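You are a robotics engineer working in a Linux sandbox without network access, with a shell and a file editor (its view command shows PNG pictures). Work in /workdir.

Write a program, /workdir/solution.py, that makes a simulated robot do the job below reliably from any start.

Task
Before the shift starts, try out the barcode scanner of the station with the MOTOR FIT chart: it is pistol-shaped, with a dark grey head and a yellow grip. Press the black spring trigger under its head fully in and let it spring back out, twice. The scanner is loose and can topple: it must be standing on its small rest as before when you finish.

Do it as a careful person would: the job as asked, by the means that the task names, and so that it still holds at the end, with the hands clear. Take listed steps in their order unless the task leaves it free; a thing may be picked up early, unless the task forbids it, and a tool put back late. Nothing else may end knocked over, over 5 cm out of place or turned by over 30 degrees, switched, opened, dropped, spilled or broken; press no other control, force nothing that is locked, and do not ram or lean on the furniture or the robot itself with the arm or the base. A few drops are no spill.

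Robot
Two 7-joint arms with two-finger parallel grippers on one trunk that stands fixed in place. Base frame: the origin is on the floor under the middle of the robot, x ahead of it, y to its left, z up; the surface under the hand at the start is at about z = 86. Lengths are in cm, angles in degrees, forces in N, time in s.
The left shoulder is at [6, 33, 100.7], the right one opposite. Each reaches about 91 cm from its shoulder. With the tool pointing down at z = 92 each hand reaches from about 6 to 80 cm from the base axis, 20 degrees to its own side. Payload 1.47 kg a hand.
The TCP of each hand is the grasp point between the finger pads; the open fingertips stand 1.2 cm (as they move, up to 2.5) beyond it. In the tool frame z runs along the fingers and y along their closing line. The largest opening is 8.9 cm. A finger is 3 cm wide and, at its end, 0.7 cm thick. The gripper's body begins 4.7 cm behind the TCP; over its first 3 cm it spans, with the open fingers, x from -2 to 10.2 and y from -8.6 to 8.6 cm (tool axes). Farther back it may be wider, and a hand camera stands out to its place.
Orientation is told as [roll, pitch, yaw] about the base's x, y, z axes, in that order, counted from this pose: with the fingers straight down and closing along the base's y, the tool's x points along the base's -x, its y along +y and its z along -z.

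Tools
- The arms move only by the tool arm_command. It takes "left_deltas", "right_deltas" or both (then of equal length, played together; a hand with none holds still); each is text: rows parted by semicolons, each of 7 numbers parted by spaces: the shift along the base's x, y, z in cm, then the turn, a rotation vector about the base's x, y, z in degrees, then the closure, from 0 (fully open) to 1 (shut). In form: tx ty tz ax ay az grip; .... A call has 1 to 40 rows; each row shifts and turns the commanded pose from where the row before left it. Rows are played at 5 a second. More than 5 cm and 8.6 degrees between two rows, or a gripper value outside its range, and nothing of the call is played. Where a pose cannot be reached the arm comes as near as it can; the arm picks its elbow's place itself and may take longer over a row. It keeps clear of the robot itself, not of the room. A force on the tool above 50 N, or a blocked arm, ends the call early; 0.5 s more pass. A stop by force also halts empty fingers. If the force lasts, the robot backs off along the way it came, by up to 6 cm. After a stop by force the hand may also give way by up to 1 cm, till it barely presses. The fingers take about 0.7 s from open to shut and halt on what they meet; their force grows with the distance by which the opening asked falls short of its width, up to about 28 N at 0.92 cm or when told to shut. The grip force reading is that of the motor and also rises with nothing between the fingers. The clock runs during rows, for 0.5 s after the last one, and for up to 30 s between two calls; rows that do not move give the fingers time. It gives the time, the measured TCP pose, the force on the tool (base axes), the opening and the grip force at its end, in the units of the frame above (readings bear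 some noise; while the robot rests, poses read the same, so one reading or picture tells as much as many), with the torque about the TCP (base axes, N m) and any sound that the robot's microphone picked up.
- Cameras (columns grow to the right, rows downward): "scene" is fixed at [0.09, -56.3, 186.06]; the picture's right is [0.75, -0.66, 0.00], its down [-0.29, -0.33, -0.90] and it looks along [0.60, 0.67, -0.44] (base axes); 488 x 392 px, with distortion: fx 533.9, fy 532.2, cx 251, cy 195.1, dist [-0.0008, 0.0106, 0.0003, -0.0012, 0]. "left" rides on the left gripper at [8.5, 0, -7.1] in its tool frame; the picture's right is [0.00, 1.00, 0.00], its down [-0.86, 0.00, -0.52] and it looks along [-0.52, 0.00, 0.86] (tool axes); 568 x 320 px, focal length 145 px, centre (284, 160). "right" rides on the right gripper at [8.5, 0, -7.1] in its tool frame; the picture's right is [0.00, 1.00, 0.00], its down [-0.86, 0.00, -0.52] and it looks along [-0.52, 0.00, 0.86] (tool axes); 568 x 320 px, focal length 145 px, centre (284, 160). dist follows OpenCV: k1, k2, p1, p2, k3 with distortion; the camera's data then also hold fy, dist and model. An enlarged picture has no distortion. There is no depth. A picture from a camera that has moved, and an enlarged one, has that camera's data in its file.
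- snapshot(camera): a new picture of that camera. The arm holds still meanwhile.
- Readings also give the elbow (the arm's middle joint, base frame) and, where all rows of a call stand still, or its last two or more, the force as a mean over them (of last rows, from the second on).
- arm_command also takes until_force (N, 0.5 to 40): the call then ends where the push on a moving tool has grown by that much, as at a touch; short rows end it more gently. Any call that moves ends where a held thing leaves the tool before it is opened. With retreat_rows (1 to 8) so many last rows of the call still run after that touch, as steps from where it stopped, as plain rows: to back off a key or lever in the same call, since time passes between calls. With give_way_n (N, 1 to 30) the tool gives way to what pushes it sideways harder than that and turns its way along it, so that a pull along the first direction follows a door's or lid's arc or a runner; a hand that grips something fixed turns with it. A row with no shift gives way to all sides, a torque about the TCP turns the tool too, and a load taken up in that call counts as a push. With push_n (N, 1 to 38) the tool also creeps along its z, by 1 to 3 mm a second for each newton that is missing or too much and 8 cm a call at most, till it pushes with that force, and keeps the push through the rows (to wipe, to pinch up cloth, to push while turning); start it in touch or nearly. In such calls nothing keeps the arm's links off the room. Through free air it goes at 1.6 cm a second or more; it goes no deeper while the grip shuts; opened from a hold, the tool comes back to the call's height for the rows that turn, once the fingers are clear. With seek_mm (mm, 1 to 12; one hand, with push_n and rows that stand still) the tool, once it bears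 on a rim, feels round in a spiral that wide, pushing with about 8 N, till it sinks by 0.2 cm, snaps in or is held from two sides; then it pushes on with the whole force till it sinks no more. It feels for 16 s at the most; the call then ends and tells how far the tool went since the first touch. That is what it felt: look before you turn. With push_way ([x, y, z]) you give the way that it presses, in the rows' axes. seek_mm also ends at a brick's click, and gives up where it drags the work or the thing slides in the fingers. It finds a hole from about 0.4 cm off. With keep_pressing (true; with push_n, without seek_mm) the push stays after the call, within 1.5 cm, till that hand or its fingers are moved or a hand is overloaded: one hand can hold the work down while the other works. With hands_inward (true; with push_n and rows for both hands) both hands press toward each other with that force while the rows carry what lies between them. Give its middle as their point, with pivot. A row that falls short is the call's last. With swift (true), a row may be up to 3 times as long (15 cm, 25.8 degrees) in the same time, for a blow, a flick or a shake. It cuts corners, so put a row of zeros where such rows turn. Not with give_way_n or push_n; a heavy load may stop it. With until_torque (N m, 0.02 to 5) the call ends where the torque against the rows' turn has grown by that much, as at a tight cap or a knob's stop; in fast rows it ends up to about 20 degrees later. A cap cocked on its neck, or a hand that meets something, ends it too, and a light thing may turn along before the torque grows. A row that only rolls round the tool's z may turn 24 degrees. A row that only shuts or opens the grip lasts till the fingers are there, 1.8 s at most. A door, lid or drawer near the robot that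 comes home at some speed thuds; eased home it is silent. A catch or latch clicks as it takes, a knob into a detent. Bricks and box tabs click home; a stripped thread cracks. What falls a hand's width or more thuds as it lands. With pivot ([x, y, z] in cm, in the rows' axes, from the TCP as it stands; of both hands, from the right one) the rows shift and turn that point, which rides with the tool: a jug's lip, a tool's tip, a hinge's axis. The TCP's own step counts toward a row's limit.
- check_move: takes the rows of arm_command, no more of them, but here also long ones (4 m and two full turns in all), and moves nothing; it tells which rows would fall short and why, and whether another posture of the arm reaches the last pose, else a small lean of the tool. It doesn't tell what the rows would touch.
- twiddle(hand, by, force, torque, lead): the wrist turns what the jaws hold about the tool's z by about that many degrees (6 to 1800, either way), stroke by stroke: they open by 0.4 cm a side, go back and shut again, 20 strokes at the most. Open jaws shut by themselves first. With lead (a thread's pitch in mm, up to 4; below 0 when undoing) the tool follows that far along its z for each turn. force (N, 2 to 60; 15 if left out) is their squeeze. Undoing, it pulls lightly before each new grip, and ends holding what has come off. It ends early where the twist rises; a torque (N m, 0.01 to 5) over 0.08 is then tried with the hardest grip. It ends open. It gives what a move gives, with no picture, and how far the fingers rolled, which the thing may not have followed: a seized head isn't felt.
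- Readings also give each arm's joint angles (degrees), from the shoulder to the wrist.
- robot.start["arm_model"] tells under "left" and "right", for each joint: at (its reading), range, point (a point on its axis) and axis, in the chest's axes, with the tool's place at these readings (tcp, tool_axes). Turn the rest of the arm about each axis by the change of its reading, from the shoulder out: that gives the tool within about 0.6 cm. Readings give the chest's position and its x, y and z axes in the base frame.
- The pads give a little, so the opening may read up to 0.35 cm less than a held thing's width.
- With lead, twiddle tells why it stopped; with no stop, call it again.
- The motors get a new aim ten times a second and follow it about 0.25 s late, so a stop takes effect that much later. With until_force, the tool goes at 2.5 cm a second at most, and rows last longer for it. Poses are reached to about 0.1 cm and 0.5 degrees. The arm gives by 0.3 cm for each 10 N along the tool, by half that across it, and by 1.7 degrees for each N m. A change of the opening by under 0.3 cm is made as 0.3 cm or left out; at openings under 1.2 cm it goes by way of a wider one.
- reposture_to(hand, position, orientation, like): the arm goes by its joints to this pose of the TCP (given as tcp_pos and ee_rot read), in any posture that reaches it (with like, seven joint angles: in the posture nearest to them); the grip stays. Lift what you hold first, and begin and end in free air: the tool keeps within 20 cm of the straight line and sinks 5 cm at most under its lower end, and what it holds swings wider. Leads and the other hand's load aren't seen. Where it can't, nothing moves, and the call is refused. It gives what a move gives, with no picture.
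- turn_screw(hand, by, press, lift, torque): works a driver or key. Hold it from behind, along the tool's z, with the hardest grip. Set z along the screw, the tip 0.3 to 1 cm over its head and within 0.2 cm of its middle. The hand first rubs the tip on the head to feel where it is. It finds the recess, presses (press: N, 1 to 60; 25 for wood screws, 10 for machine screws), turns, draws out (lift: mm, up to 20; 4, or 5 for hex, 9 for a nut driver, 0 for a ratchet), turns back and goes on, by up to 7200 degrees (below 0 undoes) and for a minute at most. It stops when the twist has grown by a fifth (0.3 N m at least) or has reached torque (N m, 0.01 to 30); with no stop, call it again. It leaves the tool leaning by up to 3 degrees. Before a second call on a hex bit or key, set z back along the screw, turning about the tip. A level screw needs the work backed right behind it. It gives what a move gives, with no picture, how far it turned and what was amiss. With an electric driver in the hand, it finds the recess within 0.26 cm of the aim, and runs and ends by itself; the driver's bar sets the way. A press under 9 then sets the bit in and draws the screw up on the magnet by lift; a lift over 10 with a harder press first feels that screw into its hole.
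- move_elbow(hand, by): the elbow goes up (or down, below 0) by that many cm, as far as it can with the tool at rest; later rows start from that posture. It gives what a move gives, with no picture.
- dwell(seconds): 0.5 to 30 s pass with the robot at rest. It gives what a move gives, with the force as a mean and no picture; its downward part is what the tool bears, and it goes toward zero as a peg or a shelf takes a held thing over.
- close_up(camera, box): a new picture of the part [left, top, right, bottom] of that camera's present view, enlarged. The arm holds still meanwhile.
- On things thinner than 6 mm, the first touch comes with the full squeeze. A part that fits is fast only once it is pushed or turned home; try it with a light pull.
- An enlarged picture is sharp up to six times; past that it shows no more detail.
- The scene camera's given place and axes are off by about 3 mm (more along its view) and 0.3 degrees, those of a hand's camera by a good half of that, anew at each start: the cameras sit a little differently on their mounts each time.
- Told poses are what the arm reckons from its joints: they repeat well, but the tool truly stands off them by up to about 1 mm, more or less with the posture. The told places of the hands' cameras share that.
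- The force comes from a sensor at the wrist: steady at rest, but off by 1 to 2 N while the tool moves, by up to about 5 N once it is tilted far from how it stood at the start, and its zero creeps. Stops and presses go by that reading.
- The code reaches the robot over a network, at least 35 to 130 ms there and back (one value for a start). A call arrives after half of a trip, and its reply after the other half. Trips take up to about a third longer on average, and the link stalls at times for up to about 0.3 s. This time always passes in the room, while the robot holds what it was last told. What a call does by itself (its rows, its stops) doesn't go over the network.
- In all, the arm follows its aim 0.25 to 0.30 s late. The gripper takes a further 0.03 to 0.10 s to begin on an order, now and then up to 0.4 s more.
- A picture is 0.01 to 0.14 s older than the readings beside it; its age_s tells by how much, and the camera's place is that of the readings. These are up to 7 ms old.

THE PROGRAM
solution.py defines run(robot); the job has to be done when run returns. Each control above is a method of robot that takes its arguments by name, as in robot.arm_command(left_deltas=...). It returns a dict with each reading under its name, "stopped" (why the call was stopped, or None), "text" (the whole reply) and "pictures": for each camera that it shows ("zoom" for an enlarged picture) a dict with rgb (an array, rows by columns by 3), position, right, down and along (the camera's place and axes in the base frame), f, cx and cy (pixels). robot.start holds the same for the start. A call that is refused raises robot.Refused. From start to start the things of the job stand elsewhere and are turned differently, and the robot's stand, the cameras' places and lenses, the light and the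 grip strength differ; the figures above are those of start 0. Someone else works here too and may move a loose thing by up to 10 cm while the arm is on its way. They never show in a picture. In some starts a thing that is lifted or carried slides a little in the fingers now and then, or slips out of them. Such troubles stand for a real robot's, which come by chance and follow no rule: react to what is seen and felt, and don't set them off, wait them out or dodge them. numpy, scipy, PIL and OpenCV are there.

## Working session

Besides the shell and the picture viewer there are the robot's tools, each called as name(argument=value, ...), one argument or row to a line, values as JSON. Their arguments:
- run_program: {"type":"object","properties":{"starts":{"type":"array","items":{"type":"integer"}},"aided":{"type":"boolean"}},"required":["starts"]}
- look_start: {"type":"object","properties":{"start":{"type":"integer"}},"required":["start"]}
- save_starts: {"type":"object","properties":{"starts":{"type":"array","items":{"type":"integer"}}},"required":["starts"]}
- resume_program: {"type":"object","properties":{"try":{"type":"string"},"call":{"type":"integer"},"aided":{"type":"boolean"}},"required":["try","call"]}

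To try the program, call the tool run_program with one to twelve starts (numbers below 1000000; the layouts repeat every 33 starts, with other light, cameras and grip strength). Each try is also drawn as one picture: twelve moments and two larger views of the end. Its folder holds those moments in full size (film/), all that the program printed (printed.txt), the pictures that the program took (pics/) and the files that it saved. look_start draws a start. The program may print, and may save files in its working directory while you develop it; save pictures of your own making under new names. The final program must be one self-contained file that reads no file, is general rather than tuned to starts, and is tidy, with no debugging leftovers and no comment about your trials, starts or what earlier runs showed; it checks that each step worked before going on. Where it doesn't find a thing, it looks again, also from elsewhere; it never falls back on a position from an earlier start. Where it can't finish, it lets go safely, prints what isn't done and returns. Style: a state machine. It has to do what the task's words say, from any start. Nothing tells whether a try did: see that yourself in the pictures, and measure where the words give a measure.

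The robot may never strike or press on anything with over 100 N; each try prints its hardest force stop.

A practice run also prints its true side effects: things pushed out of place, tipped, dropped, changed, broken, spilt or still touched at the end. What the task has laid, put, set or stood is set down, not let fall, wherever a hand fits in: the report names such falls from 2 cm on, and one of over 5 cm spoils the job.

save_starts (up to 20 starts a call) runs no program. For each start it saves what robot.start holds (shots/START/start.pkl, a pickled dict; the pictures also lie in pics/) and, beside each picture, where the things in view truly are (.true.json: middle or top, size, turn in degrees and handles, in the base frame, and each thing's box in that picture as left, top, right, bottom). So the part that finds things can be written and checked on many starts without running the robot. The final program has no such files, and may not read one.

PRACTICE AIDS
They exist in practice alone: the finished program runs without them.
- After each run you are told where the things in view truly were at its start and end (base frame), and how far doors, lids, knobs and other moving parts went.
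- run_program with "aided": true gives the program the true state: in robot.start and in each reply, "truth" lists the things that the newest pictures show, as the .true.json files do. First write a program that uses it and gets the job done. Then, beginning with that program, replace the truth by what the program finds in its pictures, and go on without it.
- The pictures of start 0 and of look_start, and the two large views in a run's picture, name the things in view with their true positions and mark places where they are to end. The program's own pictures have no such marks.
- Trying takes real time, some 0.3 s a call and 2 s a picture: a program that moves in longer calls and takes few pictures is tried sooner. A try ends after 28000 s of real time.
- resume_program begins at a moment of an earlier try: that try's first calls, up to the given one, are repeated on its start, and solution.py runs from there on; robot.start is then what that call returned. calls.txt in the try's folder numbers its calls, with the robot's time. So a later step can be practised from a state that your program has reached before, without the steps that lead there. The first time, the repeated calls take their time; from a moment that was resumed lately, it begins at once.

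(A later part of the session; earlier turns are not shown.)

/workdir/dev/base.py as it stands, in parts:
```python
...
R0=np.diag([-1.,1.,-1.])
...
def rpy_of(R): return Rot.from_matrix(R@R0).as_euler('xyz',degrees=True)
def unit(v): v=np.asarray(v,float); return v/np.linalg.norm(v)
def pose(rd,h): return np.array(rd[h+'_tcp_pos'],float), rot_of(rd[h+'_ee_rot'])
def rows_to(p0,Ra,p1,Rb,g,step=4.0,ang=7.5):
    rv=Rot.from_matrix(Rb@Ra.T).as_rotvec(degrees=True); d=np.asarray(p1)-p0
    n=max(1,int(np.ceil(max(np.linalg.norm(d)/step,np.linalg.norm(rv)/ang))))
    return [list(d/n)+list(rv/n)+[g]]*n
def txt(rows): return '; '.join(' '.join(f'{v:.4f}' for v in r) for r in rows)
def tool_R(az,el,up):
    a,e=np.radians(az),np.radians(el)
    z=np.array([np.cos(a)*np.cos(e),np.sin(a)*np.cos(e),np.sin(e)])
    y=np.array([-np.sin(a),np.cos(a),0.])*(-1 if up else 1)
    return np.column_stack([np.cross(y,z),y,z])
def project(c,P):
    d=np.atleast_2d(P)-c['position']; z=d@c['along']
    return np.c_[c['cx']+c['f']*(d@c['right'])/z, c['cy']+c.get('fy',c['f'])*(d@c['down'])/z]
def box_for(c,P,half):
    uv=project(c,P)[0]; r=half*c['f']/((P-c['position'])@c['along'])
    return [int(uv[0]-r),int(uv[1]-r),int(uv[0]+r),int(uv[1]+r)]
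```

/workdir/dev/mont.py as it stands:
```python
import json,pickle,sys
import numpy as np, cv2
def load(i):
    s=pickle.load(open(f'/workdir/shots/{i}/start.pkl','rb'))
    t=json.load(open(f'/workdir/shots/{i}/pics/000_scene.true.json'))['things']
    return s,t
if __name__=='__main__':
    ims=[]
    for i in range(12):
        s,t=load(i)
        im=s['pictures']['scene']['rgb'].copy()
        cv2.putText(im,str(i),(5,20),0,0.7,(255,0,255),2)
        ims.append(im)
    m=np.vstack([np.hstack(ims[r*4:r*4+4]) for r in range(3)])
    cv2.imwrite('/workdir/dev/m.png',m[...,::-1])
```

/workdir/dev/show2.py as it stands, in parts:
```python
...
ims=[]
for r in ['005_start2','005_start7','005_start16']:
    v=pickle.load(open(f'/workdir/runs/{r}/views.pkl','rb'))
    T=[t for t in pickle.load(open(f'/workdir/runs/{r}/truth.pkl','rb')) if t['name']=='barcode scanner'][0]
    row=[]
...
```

View /workdir/dev/m.png

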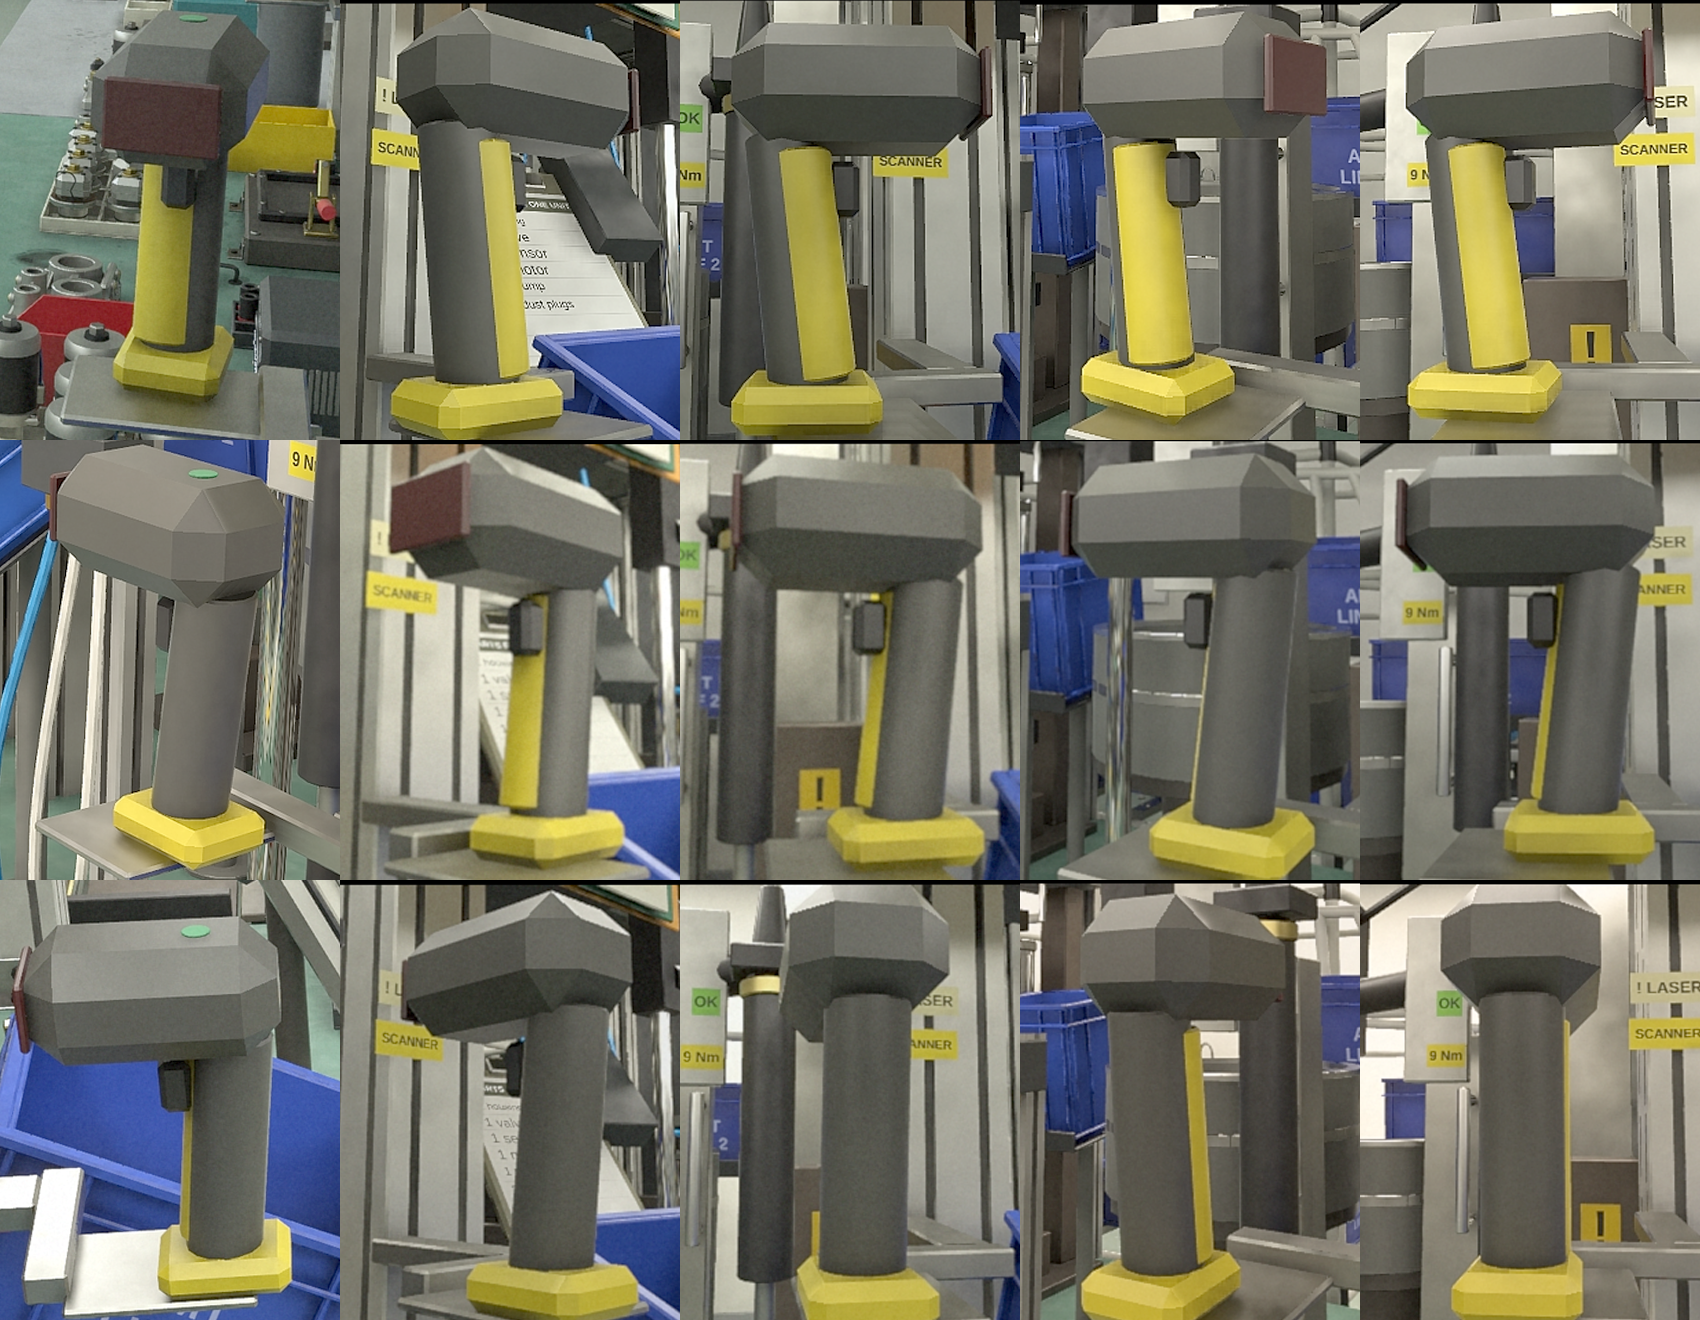

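```bash
cd /workdir/dev; cat > shape.py <<'E'
import itertools, numpy as np, cv2
from scipy.spatial import ConvexHull
from base import *
class Solid:
    def __init__(s,V,kind,round_=False):
        s.V=V; s.kind=kind; s.round=round_
        h=ConvexHull(V); eq=h.equations
        planes=[]; idx=[]
        for e in eq:
            for j,p in enumerate(planes):
                if np.abs(p-e).max()<1e-6: idx.append(j); break
            else: idx.append(len(planes)); planes.append(e)
        s.planes=np.array(planes); E=[]
        for i,nb in enumerate(h.neighbors):
            for k,j in enumerate(nb):
                if i<j and idx[i]!=idx[j]:
                    a,b=np.delete(h.simplices[i],k); E.append((a,b,idx[i],idx[j]))
        s.E=np.array(E)
def cbox(c,half,ch):
    V=[]
    for sg in itertools.product((-1,1),repeat=3):
        for k in range(3):
            v=np.array(half,float)-ch; v[k]+=ch; V.append(np.array(c)+v*sg)
    return np.array(V)
def cyl(c,r,hl,lean,n=32):
    t=np.arange(n)*2*np.pi/n; a=np.radians(lean)
    ax=np.array([0,np.sin(a),np.cos(a)]); v=np.array([0,np.cos(a),-np.sin(a)])
    ring=r*(np.outer(np.cos(t),[1,0,0])+np.outer(np.sin(t),v))
    return np.vstack([c+ring-hl*ax,c+ring+hl*ax])
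P0=dict(hw=3.1,hy=0.15,hl=5.1,hz=13.9,hh=2.6,hc=1.5, ww=2.1,wy=-5.1,wl=.15,wz=13.9,wh=1.5,
  fw=2.3,fy=1.9,fl=3.0,fh=1.0,fc=0.6, gy=2.3,gr=1.6,lean=7., sx=-0.3,sy=2.0,sr=1.4,sz=6.6,sh=4.5, tw=.55,ty=.6,tl=.6,tz=9.7,th=1.1,tc=.25)
def verts(p):
    return [cbox([0,p['hy'],p['hz']],[p['hw'],p['hl'],p['hh']],p['hc']),
      cbox([0,p['wy'],p['wz']],[p['ww'],p['wl'],p['wh']],0.03),
      cbox([0,p['fy'],p['fh']],[p['fw'],p['fl'],p['fh']],p['fc']),
      cyl(np.array([0,p['gy'],6.6]),p['gr'],5.2,p['lean']),
      cyl(np.array([p['sx'],p['sy'],p['sz']]),p['sr'],p['sh'],p['lean']),
      cbox([0,p['ty'],p['tz']],[p['tw'],p['tl'],p['th']],p['tc'])]
KINDS=['head','window','foot','grip','strip','trigger']
def solids(p): return [Solid(V,k,k in('grip','strip')) for V,k in zip(verts(p),KINDS)]
def Rz(a): a=np.radians(a); return np.array([[np.cos(a),-np.sin(a),0],[np.sin(a),np.cos(a),0],[0,0,1]])
def hidden(S,P,eye):
    D=eye-P; D/=np.linalg.norm(D,axis=1)[:,None]; hid=np.zeros(len(P),bool)
    for s in S:
        n=s.planes[:,:3]; f=P@n.T+s.planes[:,3]+0.01; g=D@n.T
        with np.errstate(divide='ignore',invalid='ignore'): t=-f/g
        lo=np.where(g<0,t,-np.inf).max(1); hi=np.where(g>0,t,np.inf).min(1)
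        hid|=np.maximum(lo,0)<hi
    return hid
def edge_samples(S,eye,step=0.3):
    out=[]
    for k,s in enumerate(S):
        vis=s.planes[:,:3]@eye+s.planes[:,3]>0
        for a,b,f,g in s.E:
            if not(vis[f] or vis[g]): continue
            if vis[f] and vis[g] and s.round: continue
            L=np.linalg.norm(s.V[a]-s.V[b])
            if L<0.45: continue
            n=max(1,int(L/step))
            for t in (np.arange(n)+.5)/n: out.append((k,a,b,t,vis[f]!=vis[g]))
    o=np.array(out); P,T=pts([s.V for s in S],o)
    return o[~hidden(S,P,eye)]
def pts(Vs,o):
    P=np.zeros((len(o),3)); T=P.copy()
    for k,V in enumerate(Vs):
        m=o[:,0]==k; A=V[o[m,1].astype(int)]; B=V[o[m,2].astype(int)]
        P[m]=A+(B-A)*o[m,3:4]; T[m]=B-A
    return P,T/np.linalg.norm(T,axis=1)[:,None]
E
cat > fitshape.py <<'E'
from shape import *
import pickle,sys
from scipy.optimize import least_squares
from scipy.ndimage import map_coordinates
views=[]
for si,r in enumerate(['005_start2','005_start7','005_start16']):
    v=pickle.load(open(f'/workdir/runs/{r}/views.pkl','rb'))
    T=[t for t in pickle.load(open(f'/workdir/runs/{r}/truth.pkl','rb')) if t['name']=='barcode scanner'][0]
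    for c in v:
        if 'wide' in c['src']: continue
        im=cv2.GaussianBlur(np.sqrt(c['rgb'].astype(np.float32)/255),(0,0),0.8)
        views.append(dict(c=c,im=im,o=np.array(T['centre'][:2]+[126.4]),yaw=T['yaw'],si=si))
keys=list(P0); x=np.r_[[P0[k] for k in keys],np.zeros(4*len(views))]; x0=x.copy(); nk=len(keys)
def world(v,q,P): return P@Rz(v['yaw']+q[3]).T+v['o']+q[:3]
for it,rng in enumerate([10,8,6,5,4,3,3,2,2]):
    p=dict(zip(keys,x)); S=solids(p); obs=[]
    for i,v in enumerate(views):
        q=x[nk+4*i:nk+4*i+4]; eye=(v['c']['position']-v['o']-q[:3])@Rz(v['yaw']+q[3])
        o=edge_samples(S,eye); P,T=pts([s.V for s in S],o)
        uv=project(v['c'],world(v,q,P)); t=project(v['c'],world(v,q,P+.01*T))-uv; t/=np.linalg.norm(t,axis=1)[:,None]; n=np.c_[-t[:,1],t[:,0]]
        ds=np.arange(-rng-1,rng+1.01,.25)
        prof=0
        for w in(-2,0,2):
            Q=uv[:,None]+ds[None,:,None]*n[:,None]+w*t[:,None]-0.5
            prof=prof+np.stack([map_coordinates(v['im'][...,ch],[Q[...,1],Q[...,0]],order=1,mode='nearest') for ch in range(3)],-1)/3
        g=np.linalg.norm(prof[:,8:]-prof[:,:-8],axis=2); d=ds[4:-4]
        j=(g*np.exp(-.5*(d/rng)**2)).argmax(1); ok=(g[np.arange(len(j)),j]>.025)&(j>0)&(j<len(d)-1)
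        obs.append((o[ok],(uv+d[j][:,None]*n)[ok],n[ok]))
    def res(x):
        Vs=verts(dict(zip(keys,x))); r=[]
        for i,(v,(o,m,n)) in enumerate(zip(views,obs)):
            P,_=pts(Vs,o); r.append(((project(v['c'],world(v,x[nk+4*i:nk+4*i+4],P))-m)*n).sum(1))
        r=np.concatenate(r); sc=rng/4
        r=np.sign(r)*sc*np.sqrt(np.log1p((r/sc)**2))
        pr=(x[nk:].reshape(-1,4)/[.2,.2,.2,.7]).ravel()
        fix=[(x[keys.index('hz')]+x[keys.index('hh')]-16.5)*300,(x[keys.index('hy')]+x[keys.index('hl')]+x[keys.index('wy')]-x[keys.index('wl')])*300]
        return np.r_[r,pr,(x[:nk]-x0[:nk])*(30 if it<1 else 1),fix]
    s=least_squares(res,x,max_nfev=8); x=s.x
    print(it,s.cost/len(s.fun))
p=dict(zip(keys,x)); print({k:round(float(v),2) for k,v in p.items()}); print(x[nk:].reshape(-1,4).round(2))
pickle.dump(p,open('shape.pkl','wb'))
S=solids(p); ims=[]
for i in [3,4,6,7,10]:
    v=views[i];c=v['c'];q=x[nk+4*i:nk+4*i+4]; eye=(c['position']-v['o']-q[:3])@Rz(v['yaw']+q[3])
    P,_=pts([s.V for s in S],edge_samples(S,eye,.15)); C=v['o']+[0,0,8.2]
    uv=project(c,C)[0]; k=520/(19*c['f']/((C-c['position'])@c['along']))*(-1 if c['down'][2]>0 else 1)
    M=np.array([[k,0,180-k*uv[0]],[0,k,260-k*uv[1]]]); im=cv2.warpAffine(c['rgb'],M,(360,520),flags=cv2.INTER_CUBIC); im=(255*(im/255.)**0.7).astype(np.uint8)
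    for u in (project(c,world(v,q,P))-.5)@M[:,:2].T+M[:,2]: cv2.circle(im,tuple(np.round(u).astype(int)),1,(255,0,255),-1)
    ims.append(im)
cv2.imwrite('m.png',np.hstack(ims)[...,::-1])
E
time python3 fitshape.py
```

```text
0 1.9240344113431338
1 0.9250921514681613
2 0.5240140280352535
3 0.34709770304592824
4 0.24191020903670474
5 0.14684304700002015
6 0.14298268571728975
7 0.07148276294943412
8 0.06877693734467591
{'hw': 3.1, 'hy': 0.05, 'hl': 5.25, 'hz': 14.0, 'hh': 2.5, 'hc': 1.5, 'ww': 2.3, 'wy': -5.25, 'wl': 0.04, 'wz': 13.86, 'wh': 1.4, 'fw': 2.3, 'fy': 2.05, 'fl': 2.91, 'fh': 0.91, 'fc': 0.55, 'gy': 2.63, 'gr': 1.67, 'lean': 6.62, 'sx': -0.38, 'sy': 2.1, 'sr': 1.46, 'sz': 6.6, 'sh': 4.49, 'tw': 0.39, 'ty': 0.64, 'tl': 0.69, 'tz': 9.72, 'th': 1.19, 'tc': 0.0}
[[ 0.22  0.1   0.11 -0.13]
 [-0.3  -0.2   0.01 -0.63]
 [-0.11 -0.29 -0.16  0.05]
 [ 0.17 -0.04  0.27 -0.59]
 [ 0.19 -0.07  0.18 -0.36]
 [ 0.05  0.51  0.14 -0.43]
 [-0.25  0.   -0.07 -1.86]
 [-0.16 -0.13 -0.07 -0.87]
 [-0.    0.14  0.25 -0.26]
 [-0.03  0.14  0.25 -0.4 ]
 [ 0.24  0.63 -0.39 -0.38]
 [-0.03 -0.11 -0.2  -0.24]
 [ 0.02 -0.09 -0.15 -0.06]
 [ 0.34  0.32  0.14 -0.01]
 [ 0.4   0.14  0.06  0.03]]
real	0m36.558s
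user	0m48.:00s
sys	0m0.225s
```

View /workdir/dev/m.png

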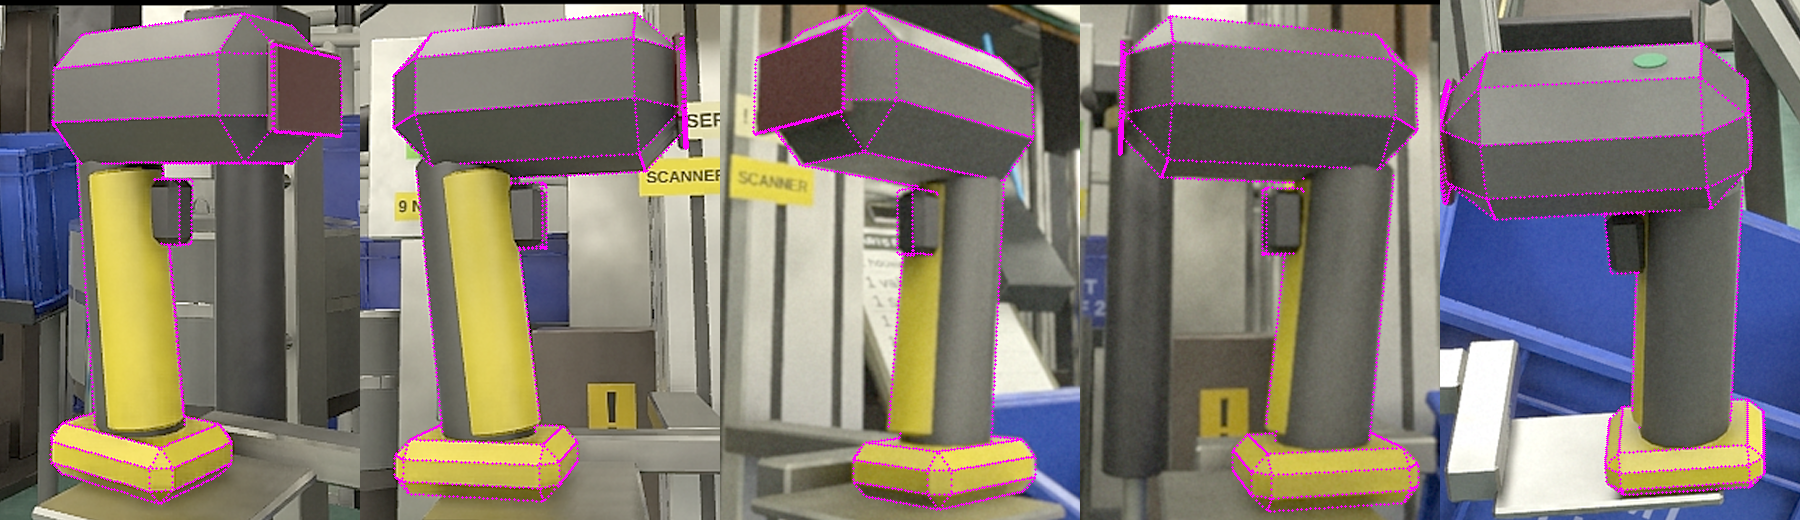

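```bash
cd /workdir/dev; cat > envshow.py <<'E'
from mont import *
from base import *
import importlib,env,sys
def offset(t):
    cr=[x for x in t if 'crate' in x['name']]
    return np.array(cr[0]['centre'][:2]+[0])-[70.2,-29.2,0] if cr else np.array([5.,15,0])
ims=[]
half=float(sys.argv[2]); cen=np.array([float(a) for a in sys.argv[3].split(',')])
for i in [int(a) for a in sys.argv[1].split(',')]:
    s,t=load(i); c=s['pictures']['scene']; off=offset(t)
    C=cen+off; uv=project(c,C)[0]; k=280/(half*c['f']/((C-c['position'])@c['along']))
    M=np.array([[k,0,280-k*uv[0]],[0,k,280-k*uv[1]]]); im=cv2.warpAffine(c['rgb'],M,(560,560),flags=cv2.INTER_CUBIC); im=(255*(im/255.)**0.7).astype(np.uint8)
    for j,(name,(cc,h,R)) in enumerate(env.BOXES.items()):
        V=np.array([[a,b,d] for a in(-1,1) for b in(-1,1) for d in(-1,1)])*h@R.T+cc+off
        u=((project(c,V)-.5)@M[:,:2].T+M[:,2]).round().astype(int)
        col=[(255,0,255),(0,255,255),(255,80,0),(0,255,0)][j%4]
        for a in range(8):
            for b in(1,2,4):
                if a&b==0: cv2.line(im,tuple(u[a]),tuple(u[a|b]),col,1)
    cv2.putText(im,f'{i} {c["position"].round()}',(5,20),0,0.6,(255,0,255),2)
    ims.append(im)
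m=np.vstack([np.hstack(ims[r*3:r*3+3]) for r in range(len(ims)//3)])
cv2.imwrite('m.png',m[...,::-1])
E
cat > env.py <<'E'
import numpy as np
from scipy.spatial.transform import Rotation as Rot
I=np.eye(3)
def bx(x0,x1,y0,y1,z0,z1): return (np.array([x0+x1,y0+y1,z0+z1])/2,np.array([x1-x0,y1-y0,z1-z0])/2,I)
BOXES=dict(
 plate=bx(66.5,76.5,-13,-6,126.1,126.4),
 crate=(np.array([70.2,-29.2,118.]),np.array([12,10,6.5]),Rot.from_euler('y',-25,degrees=True).as_matrix()),
 chart=(np.array([76.2,-21.4,166.]),np.array([.3,10.5,15]),Rot.from_euler('z',0,degrees=True).as_matrix()),
 nut=bx(89.7,93.7,3,7,122,150),
)
E
python3 envshow.py 2,16,18,10,1,24 30 75,-10,138
```

```text
(no output)
```

View /workdir/dev/m.png

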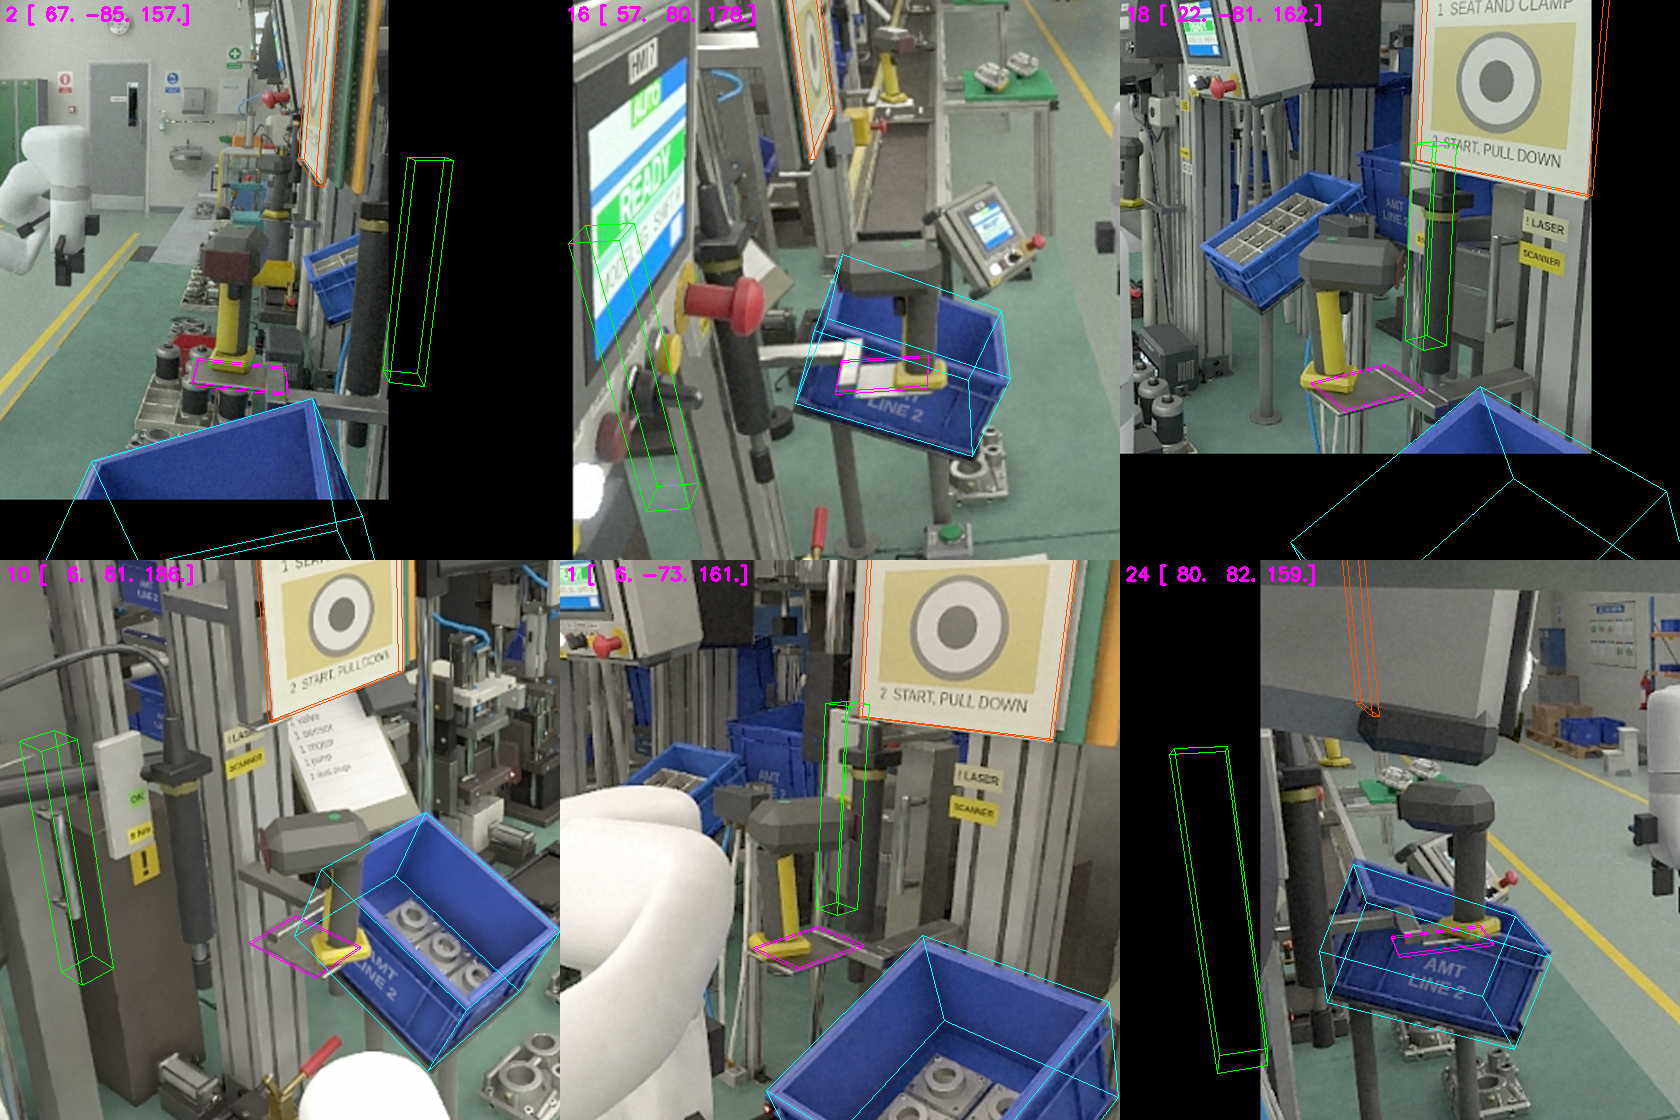

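```bash
cd /workdir/dev; cat > tri.py <<'E'
from mont import *
from base import *
def offset(t):
    cr=[x for x in t if 'crate' in x['name']]
    return np.array(cr[0]['centre'][:2]+[0])-[70.2,-29.2,0] if cr else np.array([5.,15,0])
half=30;cen=np.array([75,-10,138.]); order=[2,16,18,10,1,24]
def ray(u,v):
    i=order[int(v//560)*3+int(u//560)]; u%=560; v%=560
    s,t=load(i); c=s['pictures']['scene']; off=offset(t)
    C=cen+off; uv=project(c,C)[0]; k=280/(half*c['f']/((C-c['position'])@c['along']))
    p=(np.array([u,v])-280)/k+uv+.5
    return c['position']-off, unit(c['along']+c['right']*(p[0]-c['cx'])/c['f']+c['down']*(p[1]-c['cy'])/c['fy'])
def tri(name,*px):
    A=0;b=0;R=[ray(*p) for p in px]
    for o,d in R: M=np.eye(3)-np.outer(d,d); A=A+M; b=b+M@o
    X=np.linalg.solve(A,b); print(name,X.round(1),[round(np.linalg.norm(np.cross(X-o,d)),1) for o,d in R])
tri('ring',(727,268),(1437,207),(178,789),(866,775),(1300,796),(372,213))
tri('tip',(763,480),(201,985),(1323,1047))
tri('bar end',(848,388),(283,936),(1412,930),(1383,368),(822,930))
tri('estop',(750,308),(1221,88),(603,648),(272,99))
tri('hmi corner',(1262,104),(648,664))
tri('ok',(138,797),(1417,205))
def onz(name,p,z):
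    o,d=ray(*p); print(name,(o+d*(z-o[2])/d[2]).round(1))
for p in [(931,394),(857,397),(1340,417),(325,979),(369,955),(799,972),(185,386)]: onz('plate',p,126.2)
for p in [(862,340),(846,340),(840,385),(857,385),(760,347),(1382,365),(1445,396)]: onz('bar',p,127.8)
E
python3 tri.py
cat > kin.py <<'E'
import numpy as np, pickle
from base import *
class Arm:
    def __init__(s,start,h):
        m=start['arm_model'][h]; A=np.array(start['chest axes']).T; o=np.array(start['chest position'])
        s.at=np.array(m['at']); s.lo,s.hi=np.array(m['range']).T
        s.pt=np.array(m['point'])@A.T+o; s.ax=np.array([unit(a) for a in m['axis']])@A.T
        s.tcp=A@m['tcp']+o; s.R=Rot.from_matrix(A@np.array(m['tool_axes']).T).as_matrix()
    def fk(s,q):
        R=np.eye(3); t=np.zeros(3); P=[];A=[]
        Rs=Rot.from_rotvec(s.ax*np.radians(q-s.at)[:,None]).as_matrix()
        for p,a,Rj in zip(s.pt,s.ax,Rs):
            P.append(R@p+t); A.append(R@a); t=t+R@(p-Rj@p); R=R@Rj
        return R@s.tcp+t,R@s.R,np.array(P),np.array(A)
    def ik(s,p,R,q,margin=3,iters=60):
        q=np.array(q,float)
        for _ in range(iters):
            x,Rx,P,A=s.fk(q); e=np.r_[p-x,20*Rot.from_matrix(R@Rx.T).as_rotvec()]
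            if np.abs(e).max()<.02: return q
            J=np.vstack([np.cross(A,x-P).T,20*A.T])
            dq=J.T@np.linalg.solve(J@J.T+1.*np.eye(6),e)
            stuck=((q<=s.lo+margin)&(dq<0))|((q>=s.hi-margin)&(dq>0))
            if stuck.any():
                J[:,stuck]=0; dq=J.T@np.linalg.solve(J@J.T+1.*np.eye(6),e)
            dq=np.degrees(dq); dq*=min(1,25/np.abs(dq).max()); q=np.clip(q+dq,s.lo+margin,s.hi-margin)
        return None
if __name__=='__main__':
    st=pickle.load(open('/workdir/shots/0/start.pkl','rb'))
    L=Arm(st,'left'); x,R,P,A=L.fk(np.array([123.1,-82.4,-31.1,100.3,-68.7,74.1,-175.4])); print(x,rpy_of(R),P[3])
    from mont import load
    rng=np.random.default_rng(0)
    for i in range(33):
        s,t=load(i); T=[x for x in t if x['name']=='barcode scanner'][0]; y=T['yaw']%360; y-=360*(y>270)
        G=np.array(T['centre'][:2]+[135.6])+2.4*np.array([-np.sin(np.radians(y)),np.cos(np.radians(y)),0])
        line=f"{i:2d} {T['centre'][:2]} {y:5.0f} "
        for h in('left','right'):
            arm=Arm(s,h)
            for az in (y,y-180):
                if abs(az)>125: continue
                ok=[]
                for el in(-20,-10,0,10,20,30):
                    for k in range(5):
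                        q=arm.ik(G,tool_R(az,el,k%2),arm.at+rng.normal(0,50,7)*(k>0))
                        if q is not None: ok.append(el); break
                line+=f" | {h[0]} az{az:.0f}: {ok[0] if ok else '-'}"
        print(line)
E
time python3 kin.py
```

```text
ring [ 84.5  -4.4 143.6] [np.float64(1.2), np.float64(0.3), np.float64(0.4), np.float64(0.8), np.float64(0.6), np.float64(1.1)]
tip [ 85.   -4.7 117.2] [np.float64(0.9), np.float64(0.4), np.float64(0.6)]
bar end [ 74.7  -8.3 127. ] [np.float64(1.5), np.float64(0.8), np.float64(1.2), np.float64(0.2), np.float64(0.2)]
estop [ 73.8  34.3 156.4] [np.float64(0.4), np.float64(0.3), np.float64(0.1), np.float64(0.5)]
hmi corner [ 81.1  34.3 153.8] [np.float64(0.2), np.float64(0.2)]
ok [ 85.1  -0.2 143.5] [np.float64(0.2), np.float64(0.2)]
plate [ 66.1  -4.4 126.2]
plate [ 74.   -4.8 126.2]
plate [ 65.3 -13.8 126.2]
plate [ 65.4  -6.4 126.2]
plate [ 64.7 -12.5 126.2]
plate [ 66.1 -13.6 126.2]
plate [ 65.8 -13.7 126.2]
bar [ 74.1 -15.  127.8]
bar [ 75.9 -15.3 127.8]
bar [ 75.7  -4.9 127.8]
bar [ 73.8  -4.7 127.8]
bar [ 85.7 -14.8 127.8]
bar [ 74.1  -8.6 127.8]
bar [ 75.4 -17.5 127.8]
[ 51.92670044  21.89556437 137.87671469] [  0.16131269 -70.42648326 -55.17826215] [ 23.81248017  55.35229462 109.03040918]
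 0 [68.3, -10.8]    25  | l az25: 10 | r az25: -20
 1 [65.2, -14.1]    69  | l az69: - | l az-111: - | r az69: -20 | r az-111: -
 2 [65.0, -14.5]    -7  | l az-7: -20 | r az-7: -20
 3 [63.2, -9.1]   -33  | l az-33: -20 | r az-33: -20
 4 [64.5, -14.7]   149  | l az-31: -20 | r az-31: -20
 5 [74.5, 5.6]   120  | l az120: - | l az-60: -20 | r az120: - | r az-60: -
 6 [63.6, -14.6]     4  | l az4: -10 | r az4: -20
 7 [65.0, -9.6]   183  | l az3: -10 | r az3: -20
 8 [69.5, -14.0]   159  | l az-21: -10 | r az-21: -20
 9 [68.1, 2.2]   212  | l az32: 0 | r az32: -20
10 [68.3, 1.4]   145  | l az-35: -20 | r az-35: 0
11 [71.0, -9.1]   161  | l az-19: -10 | r az-19: -20
12 [69.7, 0.0]   147  | l az-33: -20 | r az-33: 0
13 [70.6, -14.2]    33  | l az33: - | r az33: -20
14 [66.5, -14.6]    58  | l az58: - | l az-122: - | r az58: -20 | r az-122: -
15 [74.7, 5.6]   130  | l az-50: -20 | r az-50: -
16 [64.1, -8.2]    90  | l az90: - | l az-90: -10 | r az90: -20 | r az-90: -
17 [65.5, -19.5]    34  | l az34: - | r az34: -20
18 [64.8, -18.5]    46  | l az46: - | r az46: -20
19 [64.4, -10.3]    83  | l az83: - | l az-97: 0 | r az83: -20 | r az-97: -
20 [73.1, 6.1]   224  | l az44: - | r az44: -20
21 [68.1, -11.2]   -24  | l az-24: -20 | r az-24: -20
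22 [65.0, -19.5]    49  | l az49: - | r az49: -20
23 [71.1, -9.5]   108  | l az108: - | l az-72: -10 | r az108: - | r az-72: -
24 [65.2, -18.8]    35  | l az35: - | r az35: -20
25 [70.1, -9.5]   181  | l az1: 0 | r az1: -20
26 [63.3, -15.2]    21  | l az21: 10 | r az21: -20
27 [63.1, -19.1]   145  | l az-35: -20 | r az-35: -20
28 [66.5, -14.4]    -4  | l az-4: -20 | r az-4: -20
29 [76.0, 3.2]     1  | l az1: -20 | r az1: 0
30 [65.3, -15.6]    97  | l az97: - | l az-83: -10 | r az97: -10 | r az-83: 30
31 [70.8, -9.4]   107  | l az107: - | l az-73: -10 | r az107: 30 | r az-73: -
32 [72.0, -0.2]    79  | l az79: - | l az-101: - | r az79: -10 | r az-101: -
real	0m13.102s
user	0m13.235s
sys	0m0.044s
```

```bash
cd /workdir; cat dev/base.py > solution.py; cat >> solution.py <<'E'
def tool(az,el,roll):
    return Rot.from_euler('ZY',[az,-(90+el)],degrees=True).as_matrix()@R0@Rot.from_euler('z',roll,degrees=True).as_matrix()
def path_rows(p0,Ra,poses,g):
    rows=[]
    for p,R in poses:
        rows+=rows_to(p0,Ra,p,R,g,4.5,8.3); p0,Ra=p,R
    return rows
def run(robot):
    rd=robot.start
    T=[t for t in rd['truth'] if t['name']=='barcode scanner'][0]
    y=T['yaw']%360; y-=360*(y>270)
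    G=np.array(T['centre'][:2]+[135.4])+2.45*np.array([-np.sin(np.radians(y)),np.cos(np.radians(y)),0])
    az=y if y<90 else y-180; h='right' if az>=0 else 'left'
    out=[]
    def go(**k):
        nonlocal rd
        rd=robot.arm_command(**k)
        if rd['stopped']: print('STOP',rd['stopped'])
    def show(tag):
        print(tag,rd[h+'_tcp_pos'],rd[h+'_joint angles'],rd[h+'_elbow'])
    def pics(P,half):
        out.append(robot.snapshot(camera=h)['pictures'][h])
        out.append(robot.close_up(camera='scene',box=box_for(robot.start['pictures']['scene'],P,half))['pictures']['zoom'])
    k={}
    for hh,sg in(('left',1),('right',-1)):
        p0,Ra=pose(rd,hh); p1=np.array([40,sg*26,130.]); n=28
        print(hh,'turn')
        k[hh+'_deltas']=txt(path_rows(p0,Ra,[(p0+(p1-p0)*t,tool(-sg*30*t,-90+100*t,-sg*0+ -180*t*(1 if hh=='left' else -1)*(1 if hh=='left' else -1)*-1)) for t in np.arange(1,n+1)/n],0)[:40])
    print(robot.check_move(**k)['text'])
    go(**k); print(rd['text'])
    for c in('left','right'): out.append(robot.snapshot(camera=c)['pictures'][c])
    if np.linalg.norm(np.array(rd[h+'_tcp_pos'])[[0,2]]-[40,130])<1:
        R=tool(az,0,180); p0,Ra=pose(rd,h)
        rows=path_rows(p0,Ra,[(G-16*R[:,2],R)],0); print(robot.check_move(**{h+'_deltas':txt(rows)})['text'])
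        go(**{h+'_deltas':txt(rows)}); show('pre'); pics(G-8*R[:,2],22)
        p0,Ra=pose(rd,h); go(**{h+'_deltas':txt(rows_to(p0,Ra,G,R,0,1.5))}); show('in'); print(G); pics(G,14)
        for w in [5.6,5.2,4.9,4.6,4.3,4.0,3.6,3.0,0,4.0,4.3,4.6,4.9,5.2,5.6,6.5]:
            go(**{h+'_deltas':txt([[0]*6+[1-w/8.9]]*2)})
            print(w,rd[h+'_width'],rd[h+'_grip_force'],rd[h+'_wrist_force'],[(t.get('now'),) if 'now' in t else (t['centre'],t['yaw'],t['tilt']) for t in rd['truth'] if 'scanner' in t['name']],[l for l in rd['text'].split('\n') if 'sound' in l or 'hear' in l])
            if w==0: pics(G,14)
        go(**{h+'_deltas':txt([[0]*7]*3)})
        p0,Ra=pose(rd,h); go(**{h+'_deltas':txt(rows_to(p0,Ra,G-16*R[:,2],R,0,1.5))})
    pickle.dump(out,open('views.pkl','wb'))
E
sed -i 's/-sg\*0+ -180\*t\*(1 if hh==.left. else -1)\*(1 if hh==.left. else -1)\*-1/-180*t/' solution.py; grep -n "180\*t" solution.py
```

```text
52:        k[hh+'_deltas']=txt(path_rows(p0,Ra,[(p0+(p1-p0)*t,tool(-sg*30*t,-90+100*t,-180*t)) for t in np.arange(1,n+1)/n],0)[:40])
```

run_program(
  starts=[0],
  aided=true,
)

```text
start 0: the program crashed; ended at 0 s after 1 calls; force stops 0; side effects: none; picture: runs/006_start0/film.png
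truly, at the start (base frame, cm): motor station scanner trigger middle [68.1, -10.3, 136.1], slid to -0.0 (shut 0.0, open 0.4); barcode scanner middle [68.3, -10.8, 134.6], turned 25.0 degrees; parts crate middle [70.2, -29.2, 118.0], turned -90.0 degrees; pump cover middle [70.6, -25.5, 113.0], turned -90.0 degrees; rusty valve with a torn seal middle [51.0, 21.0, 88.1], turned -60.0 degrees; actuator housing middle [56.0, 33.0, 88.5], turned -88.0 degrees; non-return valve middle [53.4, 14.2, 88.5], turned 17.0 degrees; pump cover middle [76.1, -32.9, 115.5], turned -90.0 degrees; pump cover middle [76.1, -25.5, 115.5], turned -90.0 degrees
truly, at the end (base frame, cm): motor station scanner trigger middle [68.1, -10.3, 136.1], slid to -0.0 (shut 0.0, open 0.4); barcode scanner middle [68.3, -10.8, 134.6], turned 25.0 degrees; parts crate middle [70.2, -29.2, 118.0], turned -90.0 degrees; pump cover middle [70.6, -25.5, 113.0], turned -90.0 degrees; rusty valve with a torn seal middle [51.0, 21.0, 88.1], turned -60.0 degrees; actuator housing middle [56.0, 33.0, 88.5], turned -88.0 degrees; non-return valve middle [53.4, 14.2, 88.5], turned 17.0 degrees; pump cover middle [76.1, -32.9, 115.5], turned -90.0 degrees; pump cover middle [76.1, -25.5, 115.5], turned -90.0 degrees
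truly, parts that move: motor station scanner trigger slides from 0 (shut) to 4 (open) mm: -0 at the start, -0 to -0 on the way, -0 at the end
left turn
right turn
Traceback (most recent call last):
  File "solution.py", line 53, in run
    print(robot.check_move(**k)['text'])
          ~~~~~~~~~~~~~~~~^^^^^
Refused: give rows for one hand, or as many for the one as for the other
```

```bash
cd /workdir; sed -i 's/-90+100\*t,-180\*t/-90+100*t,-sg*180*t/; s/n=28/n=32/' solution.py
```

```text
(no output)
```

run_program(
  starts=[0],
  aided=true,
)

```text
start 0: the program crashed; ended at 10 s after 8 calls; force stops 0; side effects: none; picture: runs/007_start0/film.png
truly, at the start (base frame, cm): motor station scanner trigger middle [68.1, -10.3, 136.1], slid to -0.0 (shut 0.0, open 0.4); barcode scanner middle [68.3, -10.8, 134.6], turned 25.0 degrees; parts crate middle [70.2, -29.2, 118.0], turned -90.0 degrees; pump cover middle [70.6, -25.5, 113.0], turned -90.0 degrees; rusty valve with a torn seal middle [51.0, 21.0, 88.1], turned -60.0 degrees; actuator housing middle [56.0, 33.0, 88.5], turned -88.0 degrees; non-return valve middle [53.4, 14.2, 88.5], turned 17.0 degrees; pump cover middle [76.1, -32.9, 115.5], turned -90.0 degrees; pump cover middle [76.1, -25.5, 115.5], turned -90.0 degrees
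truly, at the end (base frame, cm): motor station scanner trigger middle [68.1, -10.3, 136.1], slid to -0.0 (shut 0.0, open 0.4); barcode scanner middle [68.3, -10.8, 134.6], turned 25.0 degrees; parts crate middle [70.2, -29.2, 118.0], turned -90.0 degrees; pump cover middle [65.2, -25.5, 110.4], turned -90.0 degrees; pump cover middle [70.6, -25.5, 113.0], turned -90.0 degrees; pump cover middle [76.1, -25.5, 115.5], turned -90.0 degrees; pump cover middle [70.6, -32.9, 113.0], turned -90.0 degrees; pump cover middle [76.1, -32.9, 115.5], turned -90.0 degrees; front instruction leaf middle [76.2, -21.4, 166.0], turned to 0.0 degrees (shut 0.0, open 95.0); middle instruction leaf middle [77.1, -23.1, 166.0], turned to 0.0 degrees (shut 0.0, open 91.0); back instruction leaf middle [78.0, -24.7, 166.0], turned to 0.0 degrees (shut 0.0, open 87.0); rusty valve with a torn seal middle [51.0, 21.0, 88.1], turned -60.0 degrees; motor station emergency stop middle [73.9, 34.3, 156.7], slid to -0.0 (shut 0.0, open 0.8); motor station nutrunner middle [91.7, 5.0, 143.9], slid to -0.0 (shut 0.0, open 21.0)
truly, parts that move: motor station scanner trigger slides from 0 (shut) to 4 (open) mm: -0 at the start, -0 to -0 on the way, -0 at the end; motor station emergency stop slides from 0 (shut) to 8 (open) mm: -0 at the start, -0 to -0 on the way, -0 at the end; front instruction leaf turns from 0 (shut) to 95 (open) degrees: 0 at the start, 0 to 0 on the way, 0 at the end; middle instruction leaf turns from 0 (shut) to 91 (open) degrees: 0 at the start, 0 to 0 on the way, 0 at the end; back instruction leaf turns from 0 (shut) to 87 (open) degrees: 0 at the start, 0 to 0 on the way, 0 at the end; motor station nutrunner slides from 0 (shut) to 210 (open) mm: -0 at the start,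 -0 to -0 on the way, -0 at the end
left turn
right turn
every row is in reach
time: 7.2
left_tcp_pos: [40.14, 26.05, 129.96]
left_ee_rot: [179.9, 80.3, -29.9]
left_wrist_force: [2.8, 1.0, 0.7]
left_ft_torque: [0.07, 0.02, -0.32]
left_width: 8.88
left_grip_force: 0.0
left_joint angles: [35.8, -64.8, -35.9, 159.3, -51.5, -18.8, 19.3]
left_elbow: [-12.21, 49.89, 117.0]
right_tcp_pos: [40.05, -25.96, 129.99]
right_ee_rot: [179.8, 80.0, 30.0]
right_wrist_force: [-1.3, 0.6, -0.2]
right_ft_torque: [0.04, 0.0, -0.17]
right_width: 8.88
right_grip_force: 0.1
right_joint angles: [44.9, -71.9, -24.9, 164.0, 7.2, -15.7, -31.4]
right_elbow: [-11.12, -53.17, 114.3]
left joints allow a turn about the tool's z of: [230.0, -300.0]
right joints allow a turn about the tool's z of: [300.0, -230.0]
chest position: [0.0, 0.0, 100.7]
chest axes: [[1.0, 0.0, 0.0], [0.0, 1.0, 0.0], [0.0, 0.0, 1.0]]
every row is in reach
pre [52.73, -15.4, 135.42] [37.9, -30.5, -10.7, 133.1, 16.0, -13.8, -20.9] [-1.6, -40.2, 128.59]
Traceback (most recent call last):
  File "solution.py", line 59, in run
    go(**{h+'_deltas':txt(rows)}); show('pre'); pics(G-8*R[:,2],22)
                                                ~~~~^^^^^^^^^^^^^^^
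  File "solution.py", line 47, in pics
    out.append(robot.close_up(camera='scene',box=box_for(robot.start['pictures']['scene'],P,half))['pictures']['zoom'])
               ~~~~~~~~~~~~~~^^^^^^^^^^^^^^^^^^^^^^^^^^^^^^^^^^^^^^^^^^^^^^^^^^^^^^^^^^^^^^^^^^^^^
Refused: 412 is not a number from 0 to 392
```

```bash
cd /workdir; python3 - <<'E'
for f in ['dev/base.py','solution.py']:
    s=open(f).read()
    s=s.replace("return [int(uv[0]-r),int(uv[1]-r),int(uv[0]+r),int(uv[1]+r)]","H,W=c['rgb'].shape[:2]\n    return [int(max(0,uv[0]-r)),int(max(0,uv[1]-r)),int(min(W,uv[0]+r)),int(min(H,uv[1]+r))]")
    open(f,'w').write(s)
E
sed -i "s/go(\*\*k); print(rd\['text'\])/go(**k)/" solution.py
```

```text
(no output)
```

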